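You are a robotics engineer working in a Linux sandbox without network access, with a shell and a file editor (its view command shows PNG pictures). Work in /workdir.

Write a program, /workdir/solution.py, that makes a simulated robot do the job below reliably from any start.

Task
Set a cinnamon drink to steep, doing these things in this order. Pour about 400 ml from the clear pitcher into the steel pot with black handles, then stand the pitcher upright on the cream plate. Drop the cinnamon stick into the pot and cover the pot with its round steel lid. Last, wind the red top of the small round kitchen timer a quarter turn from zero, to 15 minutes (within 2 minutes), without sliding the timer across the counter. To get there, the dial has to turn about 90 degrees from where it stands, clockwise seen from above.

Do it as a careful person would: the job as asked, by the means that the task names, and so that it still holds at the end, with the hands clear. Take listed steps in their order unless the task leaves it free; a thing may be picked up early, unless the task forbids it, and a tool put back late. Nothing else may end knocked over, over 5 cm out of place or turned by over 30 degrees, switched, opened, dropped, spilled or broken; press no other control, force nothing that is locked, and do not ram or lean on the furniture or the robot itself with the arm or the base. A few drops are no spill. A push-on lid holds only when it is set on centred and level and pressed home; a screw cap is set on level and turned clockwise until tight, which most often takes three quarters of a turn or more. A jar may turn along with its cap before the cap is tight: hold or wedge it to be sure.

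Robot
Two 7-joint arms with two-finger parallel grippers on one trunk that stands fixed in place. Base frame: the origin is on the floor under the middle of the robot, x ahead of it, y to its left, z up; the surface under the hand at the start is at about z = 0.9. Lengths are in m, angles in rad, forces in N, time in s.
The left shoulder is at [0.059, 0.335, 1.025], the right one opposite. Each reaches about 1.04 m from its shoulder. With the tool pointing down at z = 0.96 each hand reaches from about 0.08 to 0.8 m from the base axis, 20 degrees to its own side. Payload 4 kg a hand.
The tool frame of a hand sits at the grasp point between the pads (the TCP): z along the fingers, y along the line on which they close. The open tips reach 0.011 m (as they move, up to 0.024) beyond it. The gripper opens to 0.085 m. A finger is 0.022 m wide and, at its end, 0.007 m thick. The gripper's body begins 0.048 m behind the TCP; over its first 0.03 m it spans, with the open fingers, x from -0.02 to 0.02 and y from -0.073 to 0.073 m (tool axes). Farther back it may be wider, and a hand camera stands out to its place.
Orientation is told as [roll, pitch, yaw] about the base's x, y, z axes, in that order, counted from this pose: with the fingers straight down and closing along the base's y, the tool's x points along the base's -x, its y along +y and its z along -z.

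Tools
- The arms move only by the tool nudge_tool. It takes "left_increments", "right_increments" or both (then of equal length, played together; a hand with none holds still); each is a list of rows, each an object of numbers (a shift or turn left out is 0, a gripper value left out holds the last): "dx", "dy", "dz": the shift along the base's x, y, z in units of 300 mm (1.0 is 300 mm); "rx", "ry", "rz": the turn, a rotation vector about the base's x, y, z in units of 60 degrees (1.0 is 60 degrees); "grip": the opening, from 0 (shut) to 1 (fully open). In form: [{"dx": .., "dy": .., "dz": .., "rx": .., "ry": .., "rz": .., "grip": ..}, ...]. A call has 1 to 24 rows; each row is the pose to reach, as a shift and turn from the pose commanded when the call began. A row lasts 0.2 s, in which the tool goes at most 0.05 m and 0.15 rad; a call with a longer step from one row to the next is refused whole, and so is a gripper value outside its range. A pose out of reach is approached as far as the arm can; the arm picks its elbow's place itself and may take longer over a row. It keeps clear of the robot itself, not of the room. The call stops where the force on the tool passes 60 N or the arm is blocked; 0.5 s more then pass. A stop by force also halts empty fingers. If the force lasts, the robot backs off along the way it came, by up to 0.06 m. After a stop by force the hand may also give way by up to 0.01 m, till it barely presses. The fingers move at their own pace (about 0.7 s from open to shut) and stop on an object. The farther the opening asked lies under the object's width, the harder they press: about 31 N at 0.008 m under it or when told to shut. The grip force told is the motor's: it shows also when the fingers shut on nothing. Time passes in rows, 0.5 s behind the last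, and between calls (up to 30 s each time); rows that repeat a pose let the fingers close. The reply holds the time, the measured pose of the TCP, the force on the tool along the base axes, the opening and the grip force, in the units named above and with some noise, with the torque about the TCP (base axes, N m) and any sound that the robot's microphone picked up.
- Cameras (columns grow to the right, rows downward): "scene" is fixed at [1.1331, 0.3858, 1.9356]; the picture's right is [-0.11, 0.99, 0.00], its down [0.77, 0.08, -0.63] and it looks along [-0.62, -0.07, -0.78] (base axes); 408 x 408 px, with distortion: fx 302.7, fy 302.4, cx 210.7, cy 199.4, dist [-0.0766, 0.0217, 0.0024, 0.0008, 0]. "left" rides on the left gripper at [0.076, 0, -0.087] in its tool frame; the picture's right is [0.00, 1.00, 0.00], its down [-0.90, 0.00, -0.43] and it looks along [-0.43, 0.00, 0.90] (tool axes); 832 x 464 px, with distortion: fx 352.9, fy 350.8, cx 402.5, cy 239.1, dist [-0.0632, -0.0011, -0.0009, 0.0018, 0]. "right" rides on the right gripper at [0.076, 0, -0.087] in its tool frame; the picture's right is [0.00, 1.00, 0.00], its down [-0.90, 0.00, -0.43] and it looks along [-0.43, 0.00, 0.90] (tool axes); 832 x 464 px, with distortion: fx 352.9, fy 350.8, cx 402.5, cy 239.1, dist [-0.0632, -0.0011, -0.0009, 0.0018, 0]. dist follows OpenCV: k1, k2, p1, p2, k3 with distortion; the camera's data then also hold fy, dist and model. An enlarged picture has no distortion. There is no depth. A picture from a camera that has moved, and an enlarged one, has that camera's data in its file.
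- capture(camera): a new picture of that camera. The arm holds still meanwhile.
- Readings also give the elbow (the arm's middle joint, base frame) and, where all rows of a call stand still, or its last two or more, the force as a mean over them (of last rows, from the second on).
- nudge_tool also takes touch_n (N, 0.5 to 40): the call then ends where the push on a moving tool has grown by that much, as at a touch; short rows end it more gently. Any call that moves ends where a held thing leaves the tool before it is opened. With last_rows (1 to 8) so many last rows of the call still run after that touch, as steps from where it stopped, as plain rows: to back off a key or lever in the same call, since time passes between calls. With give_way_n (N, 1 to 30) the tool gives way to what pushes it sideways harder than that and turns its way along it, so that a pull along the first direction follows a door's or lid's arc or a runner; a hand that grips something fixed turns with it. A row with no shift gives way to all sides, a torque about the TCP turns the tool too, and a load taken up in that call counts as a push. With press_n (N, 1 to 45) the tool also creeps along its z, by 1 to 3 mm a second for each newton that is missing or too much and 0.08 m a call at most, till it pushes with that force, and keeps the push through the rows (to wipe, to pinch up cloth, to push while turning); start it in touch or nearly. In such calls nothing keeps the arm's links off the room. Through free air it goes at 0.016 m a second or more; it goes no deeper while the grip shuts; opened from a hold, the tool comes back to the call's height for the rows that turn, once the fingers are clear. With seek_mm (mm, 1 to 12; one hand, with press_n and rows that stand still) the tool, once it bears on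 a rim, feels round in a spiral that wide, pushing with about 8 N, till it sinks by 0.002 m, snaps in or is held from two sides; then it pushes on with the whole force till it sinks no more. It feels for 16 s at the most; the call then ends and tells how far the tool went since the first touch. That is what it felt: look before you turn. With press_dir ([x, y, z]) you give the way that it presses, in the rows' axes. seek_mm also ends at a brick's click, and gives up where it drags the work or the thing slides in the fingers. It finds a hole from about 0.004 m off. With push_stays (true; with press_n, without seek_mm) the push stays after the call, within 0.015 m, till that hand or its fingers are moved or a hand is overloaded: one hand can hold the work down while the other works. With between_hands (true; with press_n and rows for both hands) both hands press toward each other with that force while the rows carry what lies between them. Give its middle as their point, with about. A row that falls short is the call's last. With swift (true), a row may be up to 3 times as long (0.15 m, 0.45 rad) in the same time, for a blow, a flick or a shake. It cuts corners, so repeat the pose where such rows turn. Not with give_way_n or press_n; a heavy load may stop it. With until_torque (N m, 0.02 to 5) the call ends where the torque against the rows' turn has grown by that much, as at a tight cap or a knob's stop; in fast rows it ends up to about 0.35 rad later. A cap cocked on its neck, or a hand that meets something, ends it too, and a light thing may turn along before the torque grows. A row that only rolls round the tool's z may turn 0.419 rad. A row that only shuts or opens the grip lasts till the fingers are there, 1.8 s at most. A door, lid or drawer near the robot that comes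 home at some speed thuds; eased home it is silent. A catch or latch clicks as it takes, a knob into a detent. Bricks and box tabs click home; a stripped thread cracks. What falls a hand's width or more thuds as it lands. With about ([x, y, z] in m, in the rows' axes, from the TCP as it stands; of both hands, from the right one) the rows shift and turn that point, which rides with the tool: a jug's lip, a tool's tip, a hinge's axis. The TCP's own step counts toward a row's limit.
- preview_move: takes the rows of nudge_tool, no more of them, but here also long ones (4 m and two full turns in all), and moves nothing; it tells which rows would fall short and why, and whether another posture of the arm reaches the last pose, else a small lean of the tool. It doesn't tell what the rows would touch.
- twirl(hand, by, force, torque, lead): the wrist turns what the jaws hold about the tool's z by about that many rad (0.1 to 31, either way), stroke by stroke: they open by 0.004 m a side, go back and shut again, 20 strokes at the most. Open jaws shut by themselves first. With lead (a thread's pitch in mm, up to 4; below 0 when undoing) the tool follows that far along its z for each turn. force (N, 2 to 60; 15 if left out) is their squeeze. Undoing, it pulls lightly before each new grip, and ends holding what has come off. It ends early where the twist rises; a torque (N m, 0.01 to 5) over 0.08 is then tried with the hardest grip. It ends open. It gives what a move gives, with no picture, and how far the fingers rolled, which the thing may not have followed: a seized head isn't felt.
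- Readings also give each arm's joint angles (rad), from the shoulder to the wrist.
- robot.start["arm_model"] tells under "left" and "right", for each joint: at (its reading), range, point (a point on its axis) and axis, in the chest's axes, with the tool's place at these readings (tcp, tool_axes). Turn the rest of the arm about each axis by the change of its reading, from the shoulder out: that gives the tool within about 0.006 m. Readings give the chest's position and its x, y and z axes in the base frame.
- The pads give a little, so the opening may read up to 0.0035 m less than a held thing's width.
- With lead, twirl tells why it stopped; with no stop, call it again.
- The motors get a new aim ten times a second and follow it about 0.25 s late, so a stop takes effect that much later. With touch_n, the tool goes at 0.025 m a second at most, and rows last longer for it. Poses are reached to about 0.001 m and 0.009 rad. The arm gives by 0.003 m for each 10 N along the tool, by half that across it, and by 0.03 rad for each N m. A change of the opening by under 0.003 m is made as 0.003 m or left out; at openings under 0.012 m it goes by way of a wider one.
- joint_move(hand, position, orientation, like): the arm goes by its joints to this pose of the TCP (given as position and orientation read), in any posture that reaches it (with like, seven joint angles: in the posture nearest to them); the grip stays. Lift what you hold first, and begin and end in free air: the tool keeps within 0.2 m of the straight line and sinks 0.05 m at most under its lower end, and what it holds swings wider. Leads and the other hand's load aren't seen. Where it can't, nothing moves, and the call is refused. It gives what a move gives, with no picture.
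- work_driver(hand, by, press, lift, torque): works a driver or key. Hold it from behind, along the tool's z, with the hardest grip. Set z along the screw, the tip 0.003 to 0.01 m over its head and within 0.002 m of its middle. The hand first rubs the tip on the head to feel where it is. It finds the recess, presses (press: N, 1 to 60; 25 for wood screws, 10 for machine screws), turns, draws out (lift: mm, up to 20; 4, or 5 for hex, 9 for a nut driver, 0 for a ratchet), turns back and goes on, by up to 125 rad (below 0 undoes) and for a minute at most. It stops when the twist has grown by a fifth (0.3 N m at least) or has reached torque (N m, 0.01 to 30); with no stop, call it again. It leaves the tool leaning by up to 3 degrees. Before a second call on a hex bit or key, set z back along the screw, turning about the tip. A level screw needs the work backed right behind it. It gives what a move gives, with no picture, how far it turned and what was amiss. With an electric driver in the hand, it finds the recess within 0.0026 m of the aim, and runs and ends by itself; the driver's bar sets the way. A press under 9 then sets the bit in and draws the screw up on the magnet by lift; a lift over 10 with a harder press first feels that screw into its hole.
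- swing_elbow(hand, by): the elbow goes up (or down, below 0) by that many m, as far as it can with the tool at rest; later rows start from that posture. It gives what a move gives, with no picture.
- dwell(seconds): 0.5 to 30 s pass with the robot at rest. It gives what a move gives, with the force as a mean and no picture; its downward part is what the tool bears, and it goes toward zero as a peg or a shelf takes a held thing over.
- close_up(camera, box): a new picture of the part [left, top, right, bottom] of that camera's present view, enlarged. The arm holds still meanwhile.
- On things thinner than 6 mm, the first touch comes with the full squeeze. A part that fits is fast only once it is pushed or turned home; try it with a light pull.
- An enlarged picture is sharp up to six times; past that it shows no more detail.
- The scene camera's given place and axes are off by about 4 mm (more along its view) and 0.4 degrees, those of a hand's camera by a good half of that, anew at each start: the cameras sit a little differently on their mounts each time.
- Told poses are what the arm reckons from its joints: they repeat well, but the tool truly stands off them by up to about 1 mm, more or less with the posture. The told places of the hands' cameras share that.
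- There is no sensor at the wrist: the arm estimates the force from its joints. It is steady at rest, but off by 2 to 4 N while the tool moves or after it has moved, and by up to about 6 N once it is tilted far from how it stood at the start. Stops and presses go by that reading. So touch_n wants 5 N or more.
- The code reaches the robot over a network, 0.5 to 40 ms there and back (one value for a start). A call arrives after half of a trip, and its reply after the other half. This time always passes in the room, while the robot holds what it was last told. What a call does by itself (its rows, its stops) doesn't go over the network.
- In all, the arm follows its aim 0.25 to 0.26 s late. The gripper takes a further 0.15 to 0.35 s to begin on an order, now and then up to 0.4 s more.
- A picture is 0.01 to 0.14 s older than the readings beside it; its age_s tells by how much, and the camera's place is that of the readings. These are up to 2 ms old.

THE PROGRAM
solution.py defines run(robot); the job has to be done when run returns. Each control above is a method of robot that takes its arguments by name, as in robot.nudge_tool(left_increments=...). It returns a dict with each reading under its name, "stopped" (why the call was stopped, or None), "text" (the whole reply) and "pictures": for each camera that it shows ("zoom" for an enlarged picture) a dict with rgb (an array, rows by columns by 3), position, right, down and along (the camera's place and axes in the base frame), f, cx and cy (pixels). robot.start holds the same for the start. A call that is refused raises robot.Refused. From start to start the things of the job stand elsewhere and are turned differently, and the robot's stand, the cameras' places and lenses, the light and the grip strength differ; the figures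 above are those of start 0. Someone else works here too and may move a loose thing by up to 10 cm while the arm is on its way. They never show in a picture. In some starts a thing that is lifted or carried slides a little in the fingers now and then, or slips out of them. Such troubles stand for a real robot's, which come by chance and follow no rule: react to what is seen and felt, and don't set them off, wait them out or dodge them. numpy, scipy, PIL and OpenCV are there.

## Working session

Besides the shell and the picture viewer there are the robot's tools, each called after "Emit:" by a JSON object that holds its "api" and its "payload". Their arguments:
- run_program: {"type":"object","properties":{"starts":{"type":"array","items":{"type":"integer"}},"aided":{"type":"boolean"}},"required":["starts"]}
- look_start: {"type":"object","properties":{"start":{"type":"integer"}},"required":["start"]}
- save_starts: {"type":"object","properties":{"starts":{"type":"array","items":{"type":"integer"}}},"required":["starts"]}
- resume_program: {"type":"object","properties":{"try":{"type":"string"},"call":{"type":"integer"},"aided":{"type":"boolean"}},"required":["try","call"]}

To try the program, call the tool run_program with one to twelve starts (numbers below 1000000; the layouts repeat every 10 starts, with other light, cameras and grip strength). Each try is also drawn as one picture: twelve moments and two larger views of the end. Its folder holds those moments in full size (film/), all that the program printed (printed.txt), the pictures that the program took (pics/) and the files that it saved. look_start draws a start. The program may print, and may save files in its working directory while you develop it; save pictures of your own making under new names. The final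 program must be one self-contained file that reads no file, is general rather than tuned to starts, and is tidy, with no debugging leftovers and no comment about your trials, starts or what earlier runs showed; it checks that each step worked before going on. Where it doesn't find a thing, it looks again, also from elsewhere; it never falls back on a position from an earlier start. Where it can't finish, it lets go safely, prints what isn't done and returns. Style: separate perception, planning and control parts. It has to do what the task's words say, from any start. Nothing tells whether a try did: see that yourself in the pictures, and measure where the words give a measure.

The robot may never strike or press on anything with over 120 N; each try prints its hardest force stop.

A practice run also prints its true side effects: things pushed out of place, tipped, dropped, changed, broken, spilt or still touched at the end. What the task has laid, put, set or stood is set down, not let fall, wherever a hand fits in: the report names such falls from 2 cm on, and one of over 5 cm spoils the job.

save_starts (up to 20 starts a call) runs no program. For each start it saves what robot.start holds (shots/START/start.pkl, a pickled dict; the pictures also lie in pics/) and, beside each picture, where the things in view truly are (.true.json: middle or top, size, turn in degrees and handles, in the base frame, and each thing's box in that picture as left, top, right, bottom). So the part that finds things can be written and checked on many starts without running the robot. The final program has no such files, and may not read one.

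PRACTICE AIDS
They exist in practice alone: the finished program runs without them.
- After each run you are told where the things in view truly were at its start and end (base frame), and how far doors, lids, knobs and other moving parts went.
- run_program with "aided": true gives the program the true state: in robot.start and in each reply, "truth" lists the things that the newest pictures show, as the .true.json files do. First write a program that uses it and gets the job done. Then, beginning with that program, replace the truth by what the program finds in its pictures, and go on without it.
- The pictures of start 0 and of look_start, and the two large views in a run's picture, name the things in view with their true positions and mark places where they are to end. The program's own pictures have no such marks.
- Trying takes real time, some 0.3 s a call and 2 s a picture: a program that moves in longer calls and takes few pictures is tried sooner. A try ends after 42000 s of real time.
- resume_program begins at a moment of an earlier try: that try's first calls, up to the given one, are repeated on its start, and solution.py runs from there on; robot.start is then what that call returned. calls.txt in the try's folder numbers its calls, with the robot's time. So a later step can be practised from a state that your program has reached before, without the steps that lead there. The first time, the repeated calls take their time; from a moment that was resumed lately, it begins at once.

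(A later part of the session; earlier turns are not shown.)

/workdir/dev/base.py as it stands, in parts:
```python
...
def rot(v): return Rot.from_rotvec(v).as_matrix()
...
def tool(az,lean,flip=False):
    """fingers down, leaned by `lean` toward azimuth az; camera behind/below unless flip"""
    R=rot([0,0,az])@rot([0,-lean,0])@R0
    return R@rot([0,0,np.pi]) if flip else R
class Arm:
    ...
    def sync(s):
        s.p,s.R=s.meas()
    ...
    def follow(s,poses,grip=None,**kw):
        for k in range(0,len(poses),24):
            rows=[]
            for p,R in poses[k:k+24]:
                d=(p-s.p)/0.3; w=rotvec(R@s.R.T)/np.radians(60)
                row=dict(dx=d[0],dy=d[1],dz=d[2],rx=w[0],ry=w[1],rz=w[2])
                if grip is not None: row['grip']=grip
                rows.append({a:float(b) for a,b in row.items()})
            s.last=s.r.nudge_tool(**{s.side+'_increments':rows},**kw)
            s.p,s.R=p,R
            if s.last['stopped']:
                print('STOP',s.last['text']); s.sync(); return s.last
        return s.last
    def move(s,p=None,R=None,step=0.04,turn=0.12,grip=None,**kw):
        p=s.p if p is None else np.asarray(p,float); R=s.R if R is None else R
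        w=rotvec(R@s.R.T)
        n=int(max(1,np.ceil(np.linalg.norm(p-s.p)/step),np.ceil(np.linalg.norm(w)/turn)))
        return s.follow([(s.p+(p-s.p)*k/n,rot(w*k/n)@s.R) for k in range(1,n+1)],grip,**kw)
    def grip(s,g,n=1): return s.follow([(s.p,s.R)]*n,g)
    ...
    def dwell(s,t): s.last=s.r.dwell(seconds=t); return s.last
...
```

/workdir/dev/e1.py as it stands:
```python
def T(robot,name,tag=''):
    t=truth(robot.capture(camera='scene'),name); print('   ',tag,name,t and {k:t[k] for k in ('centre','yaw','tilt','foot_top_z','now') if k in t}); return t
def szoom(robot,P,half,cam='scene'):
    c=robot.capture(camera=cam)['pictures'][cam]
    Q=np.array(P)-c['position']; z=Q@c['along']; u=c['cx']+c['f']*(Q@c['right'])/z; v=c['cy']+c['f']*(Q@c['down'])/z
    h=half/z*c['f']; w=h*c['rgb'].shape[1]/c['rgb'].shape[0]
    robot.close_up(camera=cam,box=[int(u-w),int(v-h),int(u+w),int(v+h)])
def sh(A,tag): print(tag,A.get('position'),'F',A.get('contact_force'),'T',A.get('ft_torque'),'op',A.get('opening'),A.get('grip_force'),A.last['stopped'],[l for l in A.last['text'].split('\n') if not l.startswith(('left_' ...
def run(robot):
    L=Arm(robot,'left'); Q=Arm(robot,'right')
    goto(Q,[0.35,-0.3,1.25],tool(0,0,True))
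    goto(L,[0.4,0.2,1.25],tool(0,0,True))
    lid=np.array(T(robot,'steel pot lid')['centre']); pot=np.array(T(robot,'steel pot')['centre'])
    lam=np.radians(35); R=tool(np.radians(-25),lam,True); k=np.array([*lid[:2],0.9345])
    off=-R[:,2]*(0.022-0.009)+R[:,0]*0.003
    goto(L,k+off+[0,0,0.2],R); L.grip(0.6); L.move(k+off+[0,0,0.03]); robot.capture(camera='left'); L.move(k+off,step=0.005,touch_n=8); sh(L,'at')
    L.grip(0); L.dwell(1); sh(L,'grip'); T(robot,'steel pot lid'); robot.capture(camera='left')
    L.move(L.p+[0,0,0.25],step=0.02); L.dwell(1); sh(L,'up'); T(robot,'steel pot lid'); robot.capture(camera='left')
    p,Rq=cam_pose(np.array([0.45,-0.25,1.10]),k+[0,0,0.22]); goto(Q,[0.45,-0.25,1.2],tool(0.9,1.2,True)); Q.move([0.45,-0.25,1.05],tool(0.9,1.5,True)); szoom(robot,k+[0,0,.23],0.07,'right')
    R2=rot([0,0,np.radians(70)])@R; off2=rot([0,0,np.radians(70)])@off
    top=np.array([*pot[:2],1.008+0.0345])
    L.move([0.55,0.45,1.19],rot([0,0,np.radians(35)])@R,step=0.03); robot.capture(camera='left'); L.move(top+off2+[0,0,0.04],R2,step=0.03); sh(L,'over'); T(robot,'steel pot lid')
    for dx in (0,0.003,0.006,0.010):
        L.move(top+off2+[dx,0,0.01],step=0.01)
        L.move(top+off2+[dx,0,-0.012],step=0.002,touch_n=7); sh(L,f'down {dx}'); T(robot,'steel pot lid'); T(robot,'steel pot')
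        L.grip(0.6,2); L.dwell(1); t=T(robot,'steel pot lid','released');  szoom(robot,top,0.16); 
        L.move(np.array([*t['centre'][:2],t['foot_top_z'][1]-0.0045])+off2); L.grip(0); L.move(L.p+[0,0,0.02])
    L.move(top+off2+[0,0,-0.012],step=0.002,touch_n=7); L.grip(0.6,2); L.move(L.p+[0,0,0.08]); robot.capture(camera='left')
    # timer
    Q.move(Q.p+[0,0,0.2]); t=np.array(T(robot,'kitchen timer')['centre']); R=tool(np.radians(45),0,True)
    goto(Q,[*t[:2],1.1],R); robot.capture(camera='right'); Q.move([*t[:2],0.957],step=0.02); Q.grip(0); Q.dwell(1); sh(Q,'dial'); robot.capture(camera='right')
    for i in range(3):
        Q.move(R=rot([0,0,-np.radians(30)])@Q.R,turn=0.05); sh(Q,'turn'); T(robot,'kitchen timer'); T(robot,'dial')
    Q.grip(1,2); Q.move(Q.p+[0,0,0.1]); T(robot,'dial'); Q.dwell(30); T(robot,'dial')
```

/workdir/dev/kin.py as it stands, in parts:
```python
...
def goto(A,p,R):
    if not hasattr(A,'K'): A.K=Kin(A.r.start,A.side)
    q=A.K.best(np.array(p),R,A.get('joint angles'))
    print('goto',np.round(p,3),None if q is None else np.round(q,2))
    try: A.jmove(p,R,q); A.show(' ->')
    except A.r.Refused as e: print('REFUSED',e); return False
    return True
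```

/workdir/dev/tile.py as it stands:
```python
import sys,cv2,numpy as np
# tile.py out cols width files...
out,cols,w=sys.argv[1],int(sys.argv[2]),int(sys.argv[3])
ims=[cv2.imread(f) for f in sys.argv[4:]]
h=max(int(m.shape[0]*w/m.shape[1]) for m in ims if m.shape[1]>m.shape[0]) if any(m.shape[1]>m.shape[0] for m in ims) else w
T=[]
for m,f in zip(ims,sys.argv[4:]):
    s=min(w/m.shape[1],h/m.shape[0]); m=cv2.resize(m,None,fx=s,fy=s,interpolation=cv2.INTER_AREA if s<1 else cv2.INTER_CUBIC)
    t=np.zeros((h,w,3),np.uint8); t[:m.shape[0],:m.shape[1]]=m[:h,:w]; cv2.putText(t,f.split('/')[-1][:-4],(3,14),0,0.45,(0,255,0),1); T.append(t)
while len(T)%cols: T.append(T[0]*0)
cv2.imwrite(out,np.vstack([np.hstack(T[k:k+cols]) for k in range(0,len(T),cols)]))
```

Emit:
{"api": "run_program", "payload": {"starts": [9], "aided": true}}

```text
start 9: the program crashed; ended at 40 s after 21 calls; force stops 0; side effects: steel pot lid is still touched; picture: runs/009_start9/film.png
truly, at the start (base frame, m): plastic pitcher middle [0.413, 0.39, 1.0], turned -86.0 degrees; steel pot middle [0.525, 0.843, 0.954], turned 11.0 degrees; plastic plate middle [0.607, 0.311, 0.909], turned 94.0 degrees; cinnamon stick middle [0.395, 0.155, 0.905], turned 97.0 degrees; steel pot lid middle [0.672, 0.05, 0.919], turned 65.0 degrees; dial middle [0.35, 0.016, 0.948], turned to 0.0 degrees (shut 0.0, open 355.0); kitchen timer middle [0.35, 0.016, 0.917], turned 27.0 degrees
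truly, at the end (base frame, m): plastic pitcher middle [0.413, 0.39, 1.0], turned -86.0 degrees; steel pot middle [0.525, 0.843, 0.954], turned 11.0 degrees; plastic plate middle [0.607, 0.311, 0.909], turned 94.0 degrees; cinnamon stick middle [0.395, 0.155, 0.905], turned 97.0 degrees; steel pot lid middle [0.672, 0.051, 1.17], turned 65.0 degrees; dial middle [0.35, 0.016, 0.948], turned to 0.0 degrees (shut 0.0, open 355.0); kitchen timer middle [0.35, 0.016, 0.917], turned 27.0 degrees
truly, parts that move: dial turns from 0 (shut) to 355 (open) degrees: 0 at the start, 0 to 0 on the way, 0 at the end
[ 0.1  0.2 -1. ] T [0.   0.11 0.1 ] op 0.0851 gf 0.0 q [ 0.332  0.18  -0.047  0.997  0.014  1.967 -0.375] stop None
     steel pot lid {'centre': [0.672, 0.05, 0.919], 'yaw': 65.0, 'tilt': 0, 'foot_top_z': [0.9, 0.939]}
     steel pot {'centre': [0.525, 0.843, 0.954], 'yaw': 11.0, 'tilt': 0, 'foot_top_z': [0.9, 1.008]}
goto [0.667 0.052 1.147] [ 0.29  0.45 -0.23  1.15  0.14  0.94 -0.08]
 -> t 18.7 p [0.6672 0.0522 1.1464] dp [-0.3  0.1 -0.5] dR [-0.   -0.01 -0.07] F [-0.6 -1.3 -2. ] T [-0.2  -0.08  0.33] op 0.0851 gf 0.1 q [ 0.295  0.443 -0.22   1.155  0.138  0.942 -0.075] stop None
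at [0.6679 0.0517 0.947 ] F [-1.  -1.2 -0.6] T [ 0.   -0.28  0.09] op 0.0513 0.0 None ["left joints allow a turn about the tool's z of: [4.014, -4.014]"]
grip [0.6675 0.052  0.9468] F [-2.4 -0.8 -0.6] T [ 0.   -0.43  0.17] op 0.0277 25.0 None []
     steel pot lid {'centre': [0.672, 0.05, 0.92], 'yaw': 65.0, 'tilt': 0, 'foot_top_z': [0.9, 0.939]}
up [0.6676 0.0521 1.1968] F [-2.3 -0.9 -2.8] T [-0.01 -0.34  0.14] op 0.0277 24.6 None []
     steel pot lid {'centre': [0.672, 0.05, 1.169], 'yaw': 65.0, 'tilt': 0, 'foot_top_z': [1.15, 1.189]}
goto [ 0.45 -0.25  1.2 ] [-0.31 -0.08  0.28  2.08 -1.24  1.34  1.95]
 -> t 38.1 p [ 0.4502 -0.2504  1.1998] dp [ 0.2 -0.4 -0.2] dR [ 0.04  0.32 -0.19] F [ 0.2  1.5 -0.3] T [-0.06  0.52 -0.11] op 0.0851 gf 0.1 q [-0.286 -0.082  0.3    2.082 -1.237  1.333  1.943] stop None
Traceback (most recent call last):
  File "solution.py", line 124, in run
    p,Rq=cam_pose(np.array([0.45,-0.25,1.10]),k+[0,0,0.22]); goto(Q,[0.45,-0.25,1.2],tool(0.9,1.2,True)); Q.move([0.45,-0.25,1.05],tool(0.9,1.5,True)); szoom(robot,k+[0,0,.23],0.07,'right')
                                                                                                                                                        ~~~~~^^^^^^^^^^^^^^^^^^^^^^^^^^^^^^^^
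  File "solution.py", line 112, in szoom
    robot.close_up(camera=cam,box=[int(u-w),int(v-h),int(u+w),int(v+h)])
    ~~~~~~~~~~~~~~^^^^^^^^^^^^^^^^^^^^^^^^^^^^^^^^^^^^^^^^^^^^^^^^^^^^^^
Refused: -59 is not a number from 0 to 464
```

```bash
cd /workdir; D=$(ls -d runs/* | tail -1); grep -v -e '^goto' -e '^ ->' -e '^left' -e '^right' -e '^chest' $D/printed.txt | cut -c1-250 | head -48;  python3 dev/tile.py dev/o.png 4 416 $(ls $D/pics/*left.png $D/pics/*right.png $D/pics/*zoom.png | grep -v 000_)
```

```text
     steel pot lid {'centre': [0.672, 0.05, 0.919], 'yaw': 65.0, 'tilt': 0, 'foot_top_z': [0.9, 0.939]}
     steel pot {'centre': [0.525, 0.843, 0.954], 'yaw': 11.0, 'tilt': 0, 'foot_top_z': [0.9, 1.008]}
at [0.6679 0.0517 0.947 ] F [-1.  -1.2 -0.6] T [ 0.   -0.28  0.09] op 0.0513 0.0 None ["left joints allow a turn about the tool's z of: [4.014, -4.014]"]
grip [0.6675 0.052  0.9468] F [-2.4 -0.8 -0.6] T [ 0.   -0.43  0.17] op 0.0277 25.0 None []
     steel pot lid {'centre': [0.672, 0.05, 0.92], 'yaw': 65.0, 'tilt': 0, 'foot_top_z': [0.9, 0.939]}
up [0.6676 0.0521 1.1968] F [-2.3 -0.9 -2.8] T [-0.01 -0.34  0.14] op 0.0277 24.6 None []
     steel pot lid {'centre': [0.672, 0.05, 1.169], 'yaw': 65.0, 'tilt': 0, 'foot_top_z': [1.15, 1.189]}
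Traceback (most recent call last):
  File "solution.py", line 124, in run
    p,Rq=cam_pose(np.array([0.45,-0.25,1.10]),k+[0,0,0.22]); goto(Q,[0.45,-0.25,1.2],tool(0.9,1.2,True)); Q.move([0.45,-0.25,1.05],tool(0.9,1.5,True)); szoom(robot,k+[0,0,.23],0.07,'right')
                                                                                                                                                        ~~~~~^^^^^^^^^^^^^^^^^^^^^^^^^^^^^^^^
  File "solution.py", line 112, in szoom
    robot.close_up(camera=cam,box=[int(u-w),int(v-h),int(u+w),int(v+h)])
    ~~~~~~~~~~~~~~^^^^^^^^^^^^^^^^^^^^^^^^^^^^^^^^^^^^^^^^^^^^^^^^^^^^^^
Refused: -59 is not a number from 0 to 464ls: cannot access 'runs/009_start9/pics/*zoom.png': No such file or directory
```

View /workdir/dev/o.png

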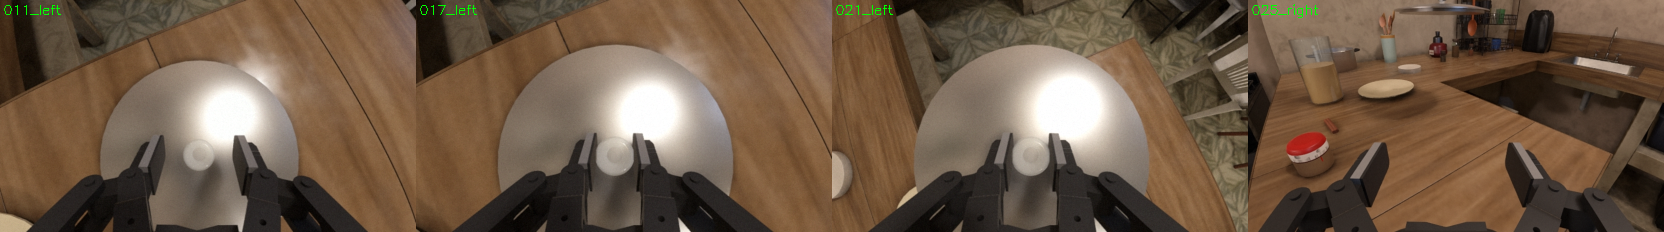

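```bash
cd /workdir; python3 - <<'E'
s=open('dev/e1.py').read()
s=s.replace("box=[int(u-w),int(v-h),int(u+w),int(v+h)]","box=[max(0,int(u-w)),max(0,int(v-h)),min(c['rgb'].shape[1],int(u+w)),min(c['rgb'].shape[0],int(v+h))]")
s=s.replace("Q.move([0.45,-0.25,1.05],tool(0.9,1.5,True))","Q.move([0.45,-0.25,1.05],tool(0.9,1.7,True))")
s=s.replace("[l for l in A.last['text'].split('\\n') if not l.startswith(('left_','right_','chest','clock'))]","[l for l in A.last['text'].split('\\n') if not l.startswith(('left_','right_','chest','clock')) and 'allow a turn' not in l]")
open('dev/e1.py','w').write(s)
s=open('dev/base.py').read()
s=s.replace("print('STOP',s.last['text']); s.sync(); return s.last","print('STOP',s.last['stopped']); s.sync(); return s.last\n            if 'out of reach' in s.last['text']: print('SHORT'); s.sync()")
open('dev/base.py','w').write(s)
E
cat dev/base.py dev/kin.py dev/e1.py > solution.py
```

```text
(no output)
```

Emit:
{"api": "run_program", "payload": {"starts": [9], "aided": true}}

```text
start 9: the program ran to its end; ended at 217 s after 108 calls; force stops 0; side effects: steel pot was pushed out of place; picture: runs/010_start9/film.png
truly, at the start (base frame, m): plastic pitcher middle [0.413, 0.39, 1.0], turned -86.0 degrees; steel pot middle [0.525, 0.843, 0.954], turned 11.0 degrees; plastic plate middle [0.607, 0.311, 0.909], turned 94.0 degrees; cinnamon stick middle [0.395, 0.155, 0.905], turned 97.0 degrees; steel pot lid middle [0.672, 0.05, 0.919], turned 65.0 degrees; dial middle [0.35, 0.016, 0.948], turned to 0.0 degrees (shut 0.0, open 355.0); kitchen timer middle [0.35, 0.016, 0.917], turned 27.0 degrees
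truly, at the end (base frame, m): plastic pitcher middle [0.413, 0.39, 1.0], turned -86.0 degrees; steel pot middle [0.59, 0.83, 0.954], turned 105.0 degrees; plastic plate middle [0.607, 0.311, 0.909], turned 94.0 degrees; cinnamon stick middle [0.395, 0.155, 0.905], turned 97.0 degrees; steel pot lid middle [0.509, 0.572, 0.919], turned 51.0 degrees; dial middle [0.35, 0.017, 0.948], turned to 0.3 degrees (shut 0.0, open 355.0); kitchen timer middle [0.35, 0.017, 0.917], turned -63.0 degrees; plastic spoon middle [0.838, 0.825, 1.038], turned -77.0 degrees; wooden spoon middle [0.851, 0.82, 1.051], turned -60.0 degrees; plastic spoon middle [0.847, 0.875, 1.037], turned 89.0 degrees; utensil crock middle [0.843, 0.85, 0.983], turned -90.0 degrees; wooden spatula middle [0.858, 0.873, 1.044], turned 89.0 degrees; pitcher lid middle [0.82, 0.538, 0.912], turned -90.0 degrees
truly, parts that move: dial turns from 0 (shut) to 355 (open) degrees: 0 at the start, 0 to 0.3 on the way, 0.3 at the end
{'centre': [0.529, 0.656, 0.919], 'yaw': 60.0, 'tilt': 0, 'foot_top_z': [0.9, 0.939]}
down 0.006 [0.5272 0.8399 1.0429] F [ 0.1 -0.2 -0.7] T [ 0.   -0.06  0.22] op 0.0 19.5 None []
     steel pot lid {'centre': [0.522, 0.611, 0.919], 'yaw': 56.0, 'tilt': 0, 'foot_top_z': [0.9, 0.939]}
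     steel pot {'centre': [0.575, 0.807, 0.954], 'yaw': -22.0, 'tilt': 0, 'foot_top_z': [0.9, 1.008]}
    released steel pot lid {'centre': [0.522, 0.611, 0.919], 'yaw': 56.0, 'tilt': 0, 'foot_top_z': [0.9, 0.939]}
down 0.01 [0.5312 0.8403 1.0422] F [-1.7  0.8 -0.1] T [-0.22 -0.23  0.02] op 0.0 19.2 None []
     steel pot lid {'centre': [0.52, 0.581, 0.919], 'yaw': 49.0, 'tilt': 0, 'foot_top_z': [0.9, 0.939]}
     steel pot {'centre': [0.493, 0.798, 0.954], 'yaw': 37.0, 'tilt': 0, 'foot_top_z': [0.9, 1.008]}
    released steel pot lid {'centre': [0.52, 0.581, 0.919], 'yaw': 49.0, 'tilt': 0, 'foot_top_z': [0.9, 0.939]}
STOP stopped in row 1 (left hand): the held thing left the tool; the commanded pose is now the measured one
STOP stopped in row 13 (left hand): the force on the tool changed by as much as was asked; the commanded pose now lies on the row's line, as far along as the tool got
     kitchen timer {'centre': [0.35, 0.016, 0.917], 'yaw': 27.0, 'tilt': 0, 'foot_top_z': [0.9, 0.934]}
goto [0.35  0.016 1.1  ] [ 1.45  0.41  0.92  1.3  -0.32  1.58  0.21]
 -> t 170.1 p [0.3505 0.0157 1.0999] dp [ 0.5 -0.3 -0.1] dR [0.2  0.04 0.18] F [ 0.4 -0.6  0.2] T [0.13 0.02 0.16] op 0.0851 gf 0.0 q [ 1.44   0.408  0.911  1.304 -0.321  1.578  0.215] stop None
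dial [0.3503 0.016  0.9571] F [ 2.5  1.  -1.4] T [0.07 0.5  0.26] op 0.0619 24.6 None []
turn [0.3502 0.0159 0.9571] F [ 0.9  0.7 -0.8] T [0.09 0.3  0.09] op 0.0619 24.8 None []
     kitchen timer {'centre': [0.35, 0.016, 0.917], 'yaw': -3.0, 'tilt': 0, 'foot_top_z': [0.9, 0.934]}
     dial {'centre': [0.35, 0.016, 0.948], 'now': 0.1}
turn [0.3503 0.0161 0.9571] F [0.4 0.5 0.4] T [-0.08  0.21  0.04] op 0.0619 24.1 None []
     kitchen timer {'centre': [0.35, 0.016, 0.917], 'yaw': -33.0, 'tilt': 0, 'foot_top_z': [0.9, 0.935]}
     dial {'centre': [0.35, 0.016, 0.948], 'now': 0.3}
turn [0.3501 0.0162 0.9571] F [0.2 0.6 0.2] T [-0.17  0.15  0.1 ] op 0.0619 24.7 None []
     kitchen timer {'centre': [0.35, 0.017, 0.917], 'yaw': -63.0, 'tilt': 0, 'foot_top_z': [0.9, 0.935]}
     dial {'centre': [0.35, 0.017, 0.948], 'now': 0.3}
     dial {'centre': [0.35, 0.017, 0.948], 'now': 0.3}
     dial {'centre': [0.35, 0.017, 0.948], 'now': 0.3}
```

```bash
cd /workdir; D=$(ls -d runs/* | tail -1); grep -v -e '^goto' -e '^ ->' -e '^left' -e '^right' -e '^chest' $D/printed.txt | cut -c1-250 | tail -n +8 | head -32;  python3 dev/tile.py dev/o.png 4 416 $(ls $D/pics/*left.png $D/pics/*right.png $D/pics/*zoom.png | grep -v 000_ | tail -n +4)
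```

```text
over [0.5214 0.8407 1.0947] F [-1.1 -0.6 -0.6] T [-0.07 -0.31  0.2 ] op 0.0 19.2 None []
     steel pot lid {'centre': [0.644, 0.003, 0.919], 'yaw': 64.0, 'tilt': 0, 'foot_top_z': [0.9, 0.939]}
down 0 [0.5218 0.8393 1.0422] F [-1.4  0.1 -1. ] T [ 0.03 -0.39  0.06] op 0.0 19.5 None []
     steel pot lid {'centre': [0.644, 0.003, 0.919], 'yaw': 64.0, 'tilt': 0, 'foot_top_z': [0.9, 0.939]}
     steel pot {'centre': [0.525, 0.843, 0.954], 'yaw': 11.0, 'tilt': 0, 'foot_top_z': [0.9, 1.008]}
    released steel pot lid {'centre': [0.644, 0.003, 0.919], 'yaw': 64.0, 'tilt': 0, 'foot_top_z': [0.9, 0.939]}
STOP stopped in row 23 (left hand): the held thing left the tool; the commanded pose is now the measured one
down 0.003 [0.5244 0.8389 1.0425] F [-1.5 -0.1 -0.1] T [-0.01 -0.36  0.11] op 0.0 16.0 None []
     steel pot lid {'centre': [0.529, 0.656, 0.919], 'yaw': 60.0, 'tilt': 0, 'foot_top_z': [0.9, 0.939]}
     steel pot {'centre': [0.523, 0.87, 0.954], 'yaw': 14.0, 'tilt': 0, 'foot_top_z': [0.9, 1.008]}
    released steel pot lid {'centre': [0.529, 0.656, 0.919], 'yaw': 60.0, 'tilt': 0, 'foot_top_z': [0.9, 0.939]}
down 0.006 [0.5272 0.8399 1.0429] F [ 0.1 -0.2 -0.7] T [ 0.   -0.06  0.22] op 0.0 19.5 None []
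     steel pot lid {'centre': [0.522, 0.611, 0.919], 'yaw': 56.0, 'tilt': 0, 'foot_top_z': [0.9, 0.939]}
     steel pot {'centre': [0.575, 0.807, 0.954], 'yaw': -22.0, 'tilt': 0, 'foot_top_z': [0.9, 1.008]}
    released steel pot lid {'centre': [0.522, 0.611, 0.919], 'yaw': 56.0, 'tilt': 0, 'foot_top_z': [0.9, 0.939]}
down 0.01 [0.5312 0.8403 1.0422] F [-1.7  0.8 -0.1] T [-0.22 -0.23  0.02] op 0.0 19.2 None []
     steel pot lid {'centre': [0.52, 0.581, 0.919], 'yaw': 49.0, 'tilt': 0, 'foot_top_z': [0.9, 0.939]}
     steel pot {'centre': [0.493, 0.798, 0.954], 'yaw': 37.0, 'tilt': 0, 'foot_top_z': [0.9, 1.008]}
    released steel pot lid {'centre': [0.52, 0.581, 0.919], 'yaw': 49.0, 'tilt': 0, 'foot_top_z': [0.9, 0.939]}
STOP stopped in row 1 (left hand): the held thing left the tool; the commanded pose is now the measured one
STOP stopped in row 13 (left hand): the force on the tool changed by as much as was asked; the commanded pose now lies on the row's line, as far along as the tool got
     kitchen timer {'centre': [0.35, 0.016, 0.917], 'yaw': 27.0, 'tilt': 0, 'foot_top_z': [0.9, 0.934]}
dial [0.3503 0.016  0.9571] F [ 2.5  1.  -1.4] T [0.07 0.5  0.26] op 0.0619 24.6 None []
turn [0.3502 0.0159 0.9571] F [ 0.9  0.7 -0.8] T [0.09 0.3  0.09] op 0.0619 24.8 None []
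     kitchen timer {'centre': [0.35, 0.016, 0.917], 'yaw': -3.0, 'tilt': 0, 'foot_top_z': [0.9, 0.934]}
     dial {'centre': [0.35, 0.016, 0.948], 'now': 0.1}
turn [0.3503 0.0161 0.9571] F [0.4 0.5 0.4] T [-0.08  0.21  0.04] op 0.0619 24.1 None []
     kitchen timer {'centre': [0.35, 0.016, 0.917], 'yaw': -33.0, 'tilt': 0, 'foot_top_z': [0.9, 0.935]}
     dial {'centre': [0.35, 0.016, 0.948], 'now': 0.3}
turn [0.3501 0.0162 0.9571] F [0.2 0.6 0.2] T [-0.17  0.15  0.1 ] op 0.0619 24.7 None []
     kitchen timer {'centre': [0.35, 0.017, 0.917], 'yaw': -63.0, 'tilt': 0, 'foot_top_z': [0.9, 0.935]}
     dial {'centre': [0.35, 0.017, 0.948], 'now': 0.3}
```

View /workdir/dev/o.png

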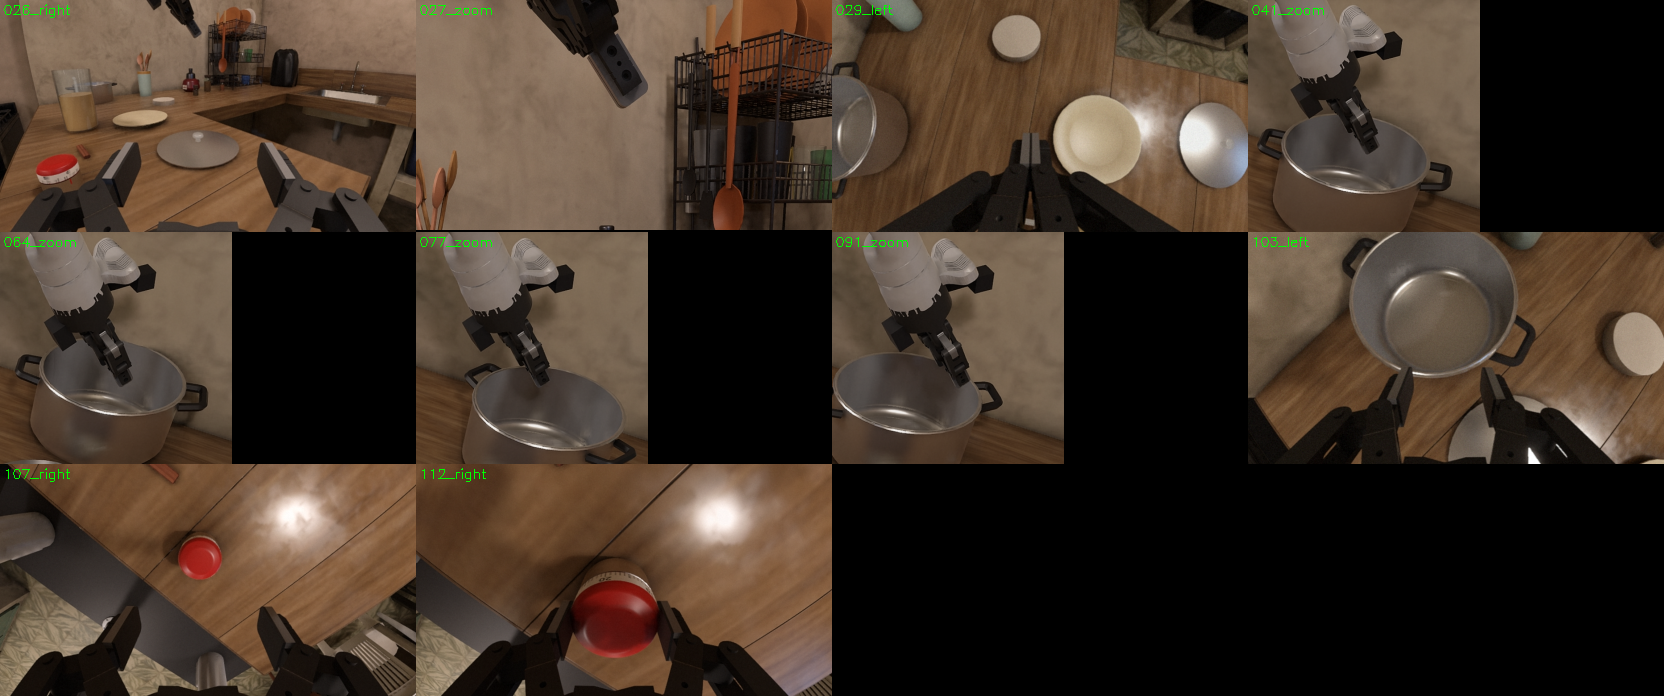

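```bash
cd /workdir; D=$(ls -d runs/* | tail -1); head -16 $D/printed.txt | cut -c1-230; sed -n 8,24p $D/calls.txt
```

```text
goto [ 0.35 -0.3   1.25] [ 0.16 -0.01  0.06  1.2   0.    1.94 -0.1 ]
 -> t 7.6 p [ 0.35   -0.3006  1.2496] dp [ 0.  -0.6 -0.4] dR [ 0.   -0.29  0.32] F [ 0.9  0.8 -0.6] T [-0.12  0.33  0.07] op 0.0851 gf 0.1 q [ 0.246 -0.012  0.147  1.213  0.002  1.936 -0.094] stop None
goto [0.4  0.2  1.25] [ 0.37  0.18  0.02  1.   -0.    1.96 -0.36]
 -> t 14.9 p [0.4005 0.1994 1.2497] dp [ 0.5 -0.6 -0.3] dR [0.29 0.   0.02] F [ 0.1  1.5 -1.4] T [-0.19  0.14  0.04] op 0.0851 gf 0.0 q [ 0.321  0.18  -0.063  0.998  0.017  1.965 -0.375] stop None
     steel pot lid {'centre': [0.672, 0.05, 0.919], 'yaw': 65.0, 'tilt': 0, 'foot_top_z': [0.9, 0.939]}
     steel pot {'centre': [0.525, 0.843, 0.954], 'yaw': 11.0, 'tilt': 0, 'foot_top_z': [0.9, 1.008]}
goto [0.667 0.052 1.147] [ 0.29  0.45 -0.23  1.15  0.14  0.94 -0.08]
 -> t 18.7 p [0.6673 0.0525 1.1462] dp [-0.2  0.4 -0.7] dR [0.03 0.29 0.03] F [-1.  -1.3 -2. ] T [-0.2  -0.18  0.34] op 0.0851 gf 0.1 q [ 0.307  0.445 -0.201  1.148  0.122  0.949 -0.066] stop None
at [0.6679 0.0524 0.9471] F [-1.6  0.5  0. ] T [-0.31 -0.33  0.05] op 0.0513 0.1 None []
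grip [0.6676 0.0525 0.9469] F [-0.7 -1.4 -1.4] T [-0.01 -0.24  0.23] op 0.0 19.2 None []
     steel pot lid {'centre': [0.644, 0.003, 0.919], 'yaw': 64.0, 'tilt': 0, 'foot_top_z': [0.9, 0.939]}
up [0.6674 0.0524 1.1967] F [-0.1  0.  -1.5] T [-0.22 -0.06  0.03] op 0.0 19.3 None []
     steel pot lid {'centre': [0.644, 0.003, 0.919], 'yaw': 64.0, 'tilt': 0, 'foot_top_z': [0.9, 0.939]}
goto [ 0.45 -0.25  1.2 ] [-0.31 -0.08  0.28  2.08 -1.24  1.34  1.95]
 -> t 38.2 p [ 0.4499 -0.2502  1.2   ] dp [-0.1 -0.2  0. ] dR [-0.07  0.19  0.01] F [ 0.2  2.2 -1.1] T [ 0.03  0.48 -0.09] op 0.0851 gf 0.1 q [-0.239 -0.084  0.344  2.082 -1.236  1.33   1.946] stop None
over [0.5214 0.8407 1.0947] F [-1.1 -0.6 -0.6] T [-0.07 -0.31  0.2 ] op 0.0 19.2 None []
8 21.6 s capture
9 23.5 s nudge_tool
10 25.2 s nudge_tool
11 26.8 s dwell
12 26.8 s capture
13 26.8 s capture
14 29.9 s nudge_tool
15 31.5 s dwell
16 31.5 s capture
17 31.5 s capture
18 38.2 s joint_move
19 43.7 s nudge_tool
20 43.8 s capture
21 43.8 s close_up
22 47.1 s nudge_tool
23 47.1 s capture
24 50.5 s nudge_tool
```

```bash
cd /workdir; D=$(ls -d runs/* | tail -1); python3 dev/tile.py dev/o.png 2 416 $(ls $D/pics/*left.png | grep -v 000_ | head -2)
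```

```text
(no output)
```

View /workdir/dev/o.png

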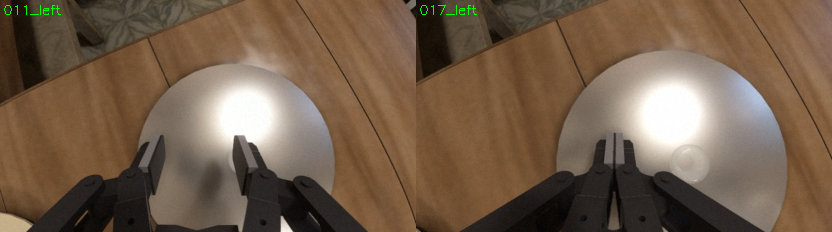

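```bash
cd /workdir; python3 - <<'E'
s=open('dev/e1.py').read()
s=s[:s.index('def run')]+'''
def run(robot):
    L=Arm(robot,'left'); Q=Arm(robot,'right')
    goto(Q,[0.35,-0.1,1.25],tool(0,0,True))
    goto(L,[0.4,0.4,1.25],tool(0,0,True))
    t=np.array(T(robot,'kitchen timer')['centre']); R=tool(np.radians(70),0,True)
    goto(Q,[*t[:2],1.1],R); Q.move([*t[:2],0.99]); t=np.array(T(robot,'kitchen timer')['centre']); Q.move([*t[:2],0.99]); Q.move([*t[:2],0.958],step=0.02); Q.grip(0); Q.dwell(1); sh(Q,'dial')
    for f in (3,6,9,12,16,20):
        Q.move(R=rot([0,0,-np.radians(20)])@Q.R,turn=0.04,press_n=f); sh(Q,f'turn {f}'); T(robot,'kitchen timer'); T(robot,'dial'); Q.sync()
    Q.grip(1,2); Q.move(Q.p+[0,0,0.1]); T(robot,'dial'); Q.dwell(30); T(robot,'dial')
    for a in (-90,0,90):
        u=np.array([np.cos(np.radians(a)),np.sin(np.radians(a)),0])
        Q.move(np.array([*t[:2],1.0])+0.06*u,tool(np.radians(a),0,True)); szoom(robot,t+[0,0,0.012],0.045,'right')
    Q.move([0.3,-0.25,1.2],tool(0,0,True))
    lid=np.array(T(robot,'steel pot lid')['centre']); pot=np.array(T(robot,'steel pot')['centre'])
    lam=np.radians(35); R=tool(np.radians(-25),lam,True); k=np.array([*lid[:2],0.9345])
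    off=-R[:,2]*(0.022-0.009)+R[:,0]*0.003
    goto(L,k+off+[0,0,0.2],R); L.grip(0.6); L.move(k+off+[0,0,0.03]); k[:2]=T(robot,'steel pot lid')['centre'][:2]; L.move(k+off+[0,0,0.03]); L.move(k+off,step=0.005,touch_n=8); sh(L,'at')
    L.grip(0); L.dwell(1); sh(L,'grip'); T(robot,'steel pot lid')
    L.move(L.p+[0,0,0.25],step=0.02); L.dwell(1); sh(L,'up'); T(robot,'steel pot lid')
    goto(Q,[0.45,-0.25,1.2],tool(0.9,1.2,True)); Q.move([0.45,-0.25,1.05],tool(0.9,1.7,True)); szoom(robot,k+[0,0,.23],0.07,'right')
    R2=rot([0,0,np.radians(70)])@R; off2=rot([0,0,np.radians(70)])@off
    top=np.array([*pot[:2],1.008+0.0345])
    L.move([0.55,0.45,1.19],rot([0,0,np.radians(35)])@R,step=0.03); robot.capture(camera='left'); L.move(top+off2+[0,0,0.04],R2,step=0.03); sh(L,'over'); T(robot,'steel pot lid')
    for dx in (0,0.003,0.006,0.010):
        top[:2]=T(robot,'steel pot')['centre'][:2]
        L.move(top+off2+[dx,0,0.01],step=0.01)
        L.move(top+off2+[dx,0,-0.015],step=0.002,touch_n=7); sh(L,f'down {dx}'); T(robot,'steel pot lid')
        L.grip(0.6,2); L.dwell(1); t=T(robot,'steel pot lid','released');  szoom(robot,top,0.14)
        L.move(np.array([*t['centre'][:2],t['foot_top_z'][1]-0.0045])+off2); L.grip(0); L.move(L.p+[0,0,0.02])
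    L.move(top+off2+[0,0,-0.012],step=0.002,touch_n=7); L.grip(0.6,2); L.move(L.p+[0,0,0.08]); robot.capture(camera='left')
'''
open('dev/e1.py','w').write(s)
s=open('dev/base.py').read()
s=s.replace("print('STOP',s.last['stopped']); ","")
open('dev/base.py','w').write(s)
E
cat dev/base.py dev/kin.py dev/e1.py > solution.py; cat >> solution.py <<'E'
_run=run
def run(robot):
    import sys
    f=open('log.txt','w'); o=sys.stdout; sys.stdout=f
    try: _run(robot)
    finally: sys.stdout=o; f.close()
E
```

```text
(no output)
```

Emit:
{"api": "run_program", "payload": {"starts": [9], "aided": true}}

```text
start 9: the program ran to its end; ended at 168 s after 117 calls; force stops 0; side effects: none; picture: runs/011_start9/film.png
truly, at the start (base frame, m): plastic pitcher middle [0.413, 0.39, 1.0], turned -86.0 degrees; steel pot middle [0.525, 0.843, 0.954], turned 11.0 degrees; plastic plate middle [0.607, 0.311, 0.909], turned 94.0 degrees; cinnamon stick middle [0.395, 0.155, 0.905], turned 97.0 degrees; steel pot lid middle [0.672, 0.05, 0.919], turned 65.0 degrees; dial middle [0.35, 0.016, 0.948], turned to 0.0 degrees (shut 0.0, open 355.0); kitchen timer middle [0.35, 0.016, 0.917], turned 27.0 degrees
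truly, at the end (base frame, m): plastic pitcher middle [0.413, 0.39, 1.0], turned -86.0 degrees; steel pot middle [0.525, 0.843, 0.954], turned 11.0 degrees; plastic plate middle [0.607, 0.311, 0.909], turned 94.0 degrees; cinnamon stick middle [0.395, 0.155, 0.905], turned 97.0 degrees; steel pot lid middle [0.529, 0.842, 1.026], turned 133.0 degrees; dial middle [0.352, 0.017, 0.948], turned to 71.0 degrees (shut 0.0, open 355.0); kitchen timer middle [0.352, 0.017, 0.917], turned -9.0 degrees; plastic spoon middle [0.838, 0.825, 1.038], turned -77.0 degrees; plastic spoon middle [0.847, 0.875, 1.037], turned 89.0 degrees; wooden spoon middle [0.851, 0.82, 1.051], turned -60.0 degrees; wooden spatula middle [0.858, 0.873, 1.044], turned 89.0 degrees; utensil crock middle [0.843, 0.85, 0.983], turned -90.0 degrees
truly, parts that move: dial turns from 0 (shut) to 355 (open) degrees: 0 at the start, 0 to 83.7 on the way, 71 at the end
```

```bash
cd /workdir; D=$(ls -d runs/* | tail -1); grep -v -e '^goto' -e '^ ->' $D/log.txt | sed -e "s/'centre': //; s/'foot_top_z': //" | cut -c1-230 ;  python3 dev/tile.py dev/o.png 4 416 $(ls $D/pics/*zoom.png) $(ls $D/pics/*left.png | tail -2)
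```

```text
     kitchen timer {[0.35, 0.016, 0.917], 'yaw': 27.0, 'tilt': 0, [0.9, 0.934]}
     kitchen timer {[0.35, 0.016, 0.917], 'yaw': 27.0, 'tilt': 0, [0.9, 0.934]}
dial [0.3498 0.0155 0.9581] F [-0.1 -0.8 -1. ] T [0.23 0.07 0.07] op 0.0616 24.5 None []
turn 3 [0.35   0.0162 0.958 ] F [-0.7 -1.5  2.9] T [0.09 0.33 0.05] op 0.0616 24.9 None []
     kitchen timer {[0.35, 0.017, 0.917], 'yaw': 10.0, 'tilt': 0, [0.9, 0.935]}
     dial {[0.35, 0.017, 0.948], 'now': 3.3}
turn 6 [0.3514 0.017  0.9579] F [2.2 2.2 5.7] T [-0.24  0.09  0.13] op 0.0616 25.1 None []
     kitchen timer {[0.351, 0.017, 0.917], 'yaw': -2.0, 'tilt': 0, [0.9, 0.935]}
     dial {[0.351, 0.017, 0.948], 'now': 10.9}
turn 9 [0.3526 0.0166 0.9579] F [4.7 1.  7.6] T [-0.29 -0.11  0.22] op 0.0616 24.6 None []
     kitchen timer {[0.352, 0.017, 0.917], 'yaw': -7.0, 'tilt': 0, [0.9, 0.935]}
     dial {[0.352, 0.017, 0.948], 'now': 26.0}
turn 12 [0.3516 0.0169 0.9576] F [ 1.1  0.6 11.6] T [-0.3   0.21  0.24] op 0.0616 24.4 None []
     kitchen timer {[0.352, 0.017, 0.917], 'yaw': -9.0, 'tilt': 0, [0.9, 0.935]}
     dial {[0.352, 0.017, 0.948], 'now': 44.2}
turn 16 [0.3515 0.0168 0.9573] F [-1.3 -1.6 16.4] T [ 0.01 -0.07  0.21] op 0.0616 24.9 None []
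     kitchen timer {[0.352, 0.017, 0.917], 'yaw': -9.0, 'tilt': 0, [0.9, 0.934]}
     dial {[0.352, 0.017, 0.948], 'now': 64.0}
turn 20 [0.3516 0.017  0.9564] F [-1.  -2.1 19.7] T [-0.31  0.14  0.24] op 0.0616 25.1 None []
     kitchen timer {[0.352, 0.017, 0.917], 'yaw': -9.0, 'tilt': 0, [0.9, 0.934]}
     dial {[0.352, 0.017, 0.948], 'now': 83.7}
     dial {[0.352, 0.017, 0.948], 'now': 83.3}
     dial {[0.352, 0.017, 0.948], 'now': 80.2}
     steel pot lid {[0.672, 0.05, 0.919], 'yaw': 65.0, 'tilt': 0, [0.9, 0.939]}
     steel pot {[0.525, 0.843, 0.954], 'yaw': 11.0, 'tilt': 0, [0.9, 1.008]}
     steel pot lid {[0.672, 0.05, 0.919], 'yaw': 65.0, 'tilt': 0, [0.9, 0.939]}
at [0.6678 0.0519 0.9461] F [-2.7  0.  -0.4] T [-0.24 -0.32  0.21] op 0.0513 0.0 None []
grip [0.6679 0.052  0.947 ] F [-1.4 -0.1 -0.5] T [ 0.07 -0.2   0.17] op 0.0277 25.0 None []
     steel pot lid {[0.672, 0.05, 0.92], 'yaw': 65.0, 'tilt': 0, [0.9, 0.939]}
up [0.6671 0.0522 1.1969] F [-2.5  0.3 -3.5] T [-0.2  -0.25  0.22] op 0.0277 24.7 None []
     steel pot lid {[0.671, 0.051, 1.169], 'yaw': 65.0, 'tilt': 0, [1.15, 1.189]}
over [0.5211 0.8398 1.0947] F [-0.3 -0.8 -1.8] T [ 0.06 -0.26  0.19] op 0.0277 25.1 None []
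     steel pot lid {[0.523, 0.842, 1.062], 'yaw': 133.0, 'tilt': 2, [1.038, 1.085]}
     steel pot {[0.525, 0.843, 0.954], 'yaw': 11.0, 'tilt': 0, [0.9, 1.008]}
down 0 [0.5218 0.8395 1.0554] F [-0.8  0.5  0.5] T [ 0.   -0.15 -0.12] op 0.0281 24.8 stopped in row 9 (left hand): the force on the tool changed by as much as was asked; the commanded pose now lies on the row's line, as far along
     steel pot lid {[0.524, 0.842, 1.023], 'yaw': 133.0, 'tilt': 0, [1.003, 1.042]}
    released steel pot lid {[0.524, 0.842, 1.023], 'yaw': 133.0, 'tilt': 0, [1.003, 1.042]}
     steel pot {[0.525, 0.843, 0.954], 'yaw': 11.0, 'tilt': 0, [0.9, 1.008]}
down 0.003 [0.524  0.8399 1.0532] F [-0.3 -0.4 -0.1] T [ 0.08 -0.1   0.16] op 0.0277 25.2 stopped in row 11 (left hand): the force on the tool changed by as much as was asked; the commanded pose now lies on the row's line, as far 
     steel pot lid {[0.528, 0.844, 1.026], 'yaw': 133.0, 'tilt': 2, [1.002, 1.049]}
    released steel pot lid {[0.528, 0.844, 1.026], 'yaw': 133.0, 'tilt': 2, [1.002, 1.049]}
     steel pot {[0.525, 0.843, 0.954], 'yaw': 11.0, 'tilt': 0, [0.9, 1.008]}
down 0.006 [0.5278 0.8393 1.0569] F [-2.8  0.2 -1.5] T [-0.14 -0.51 -0.03] op 0.0277 25.1 stopped in row 9 (left hand): the force on the tool changed by as much as was asked; the commanded pose now lies on the row's line, as far a
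     steel pot lid {[0.532, 0.843, 1.026], 'yaw': 133.0, 'tilt': 2, [1.001, 1.051]}
    released steel pot lid {[0.531, 0.843, 1.026], 'yaw': 133.0, 'tilt': 2, [1.001, 1.051]}
     steel pot {[0.525, 0.843, 0.954], 'yaw': 11.0, 'tilt': 0, [0.9, 1.008]}
down 0.01 [0.5309 0.8391 1.0591] F [-0.8  0.9 -1.2] T [ 0.   -0.14  0.08] op 0.0281 25.1 stopped in row 8 (left hand): the force on the tool changed by as much as was asked; the commanded pose now lies on the row's line, as far al
     steel pot lid {[0.535, 0.842, 1.026], 'yaw': 133.0, 'tilt': 3, [0.999, 1.053]}
    released steel pot lid {[0.535, 0.842, 1.026], 'yaw': 133.0, 'tilt': 3, [0.999, 1.053]}
```

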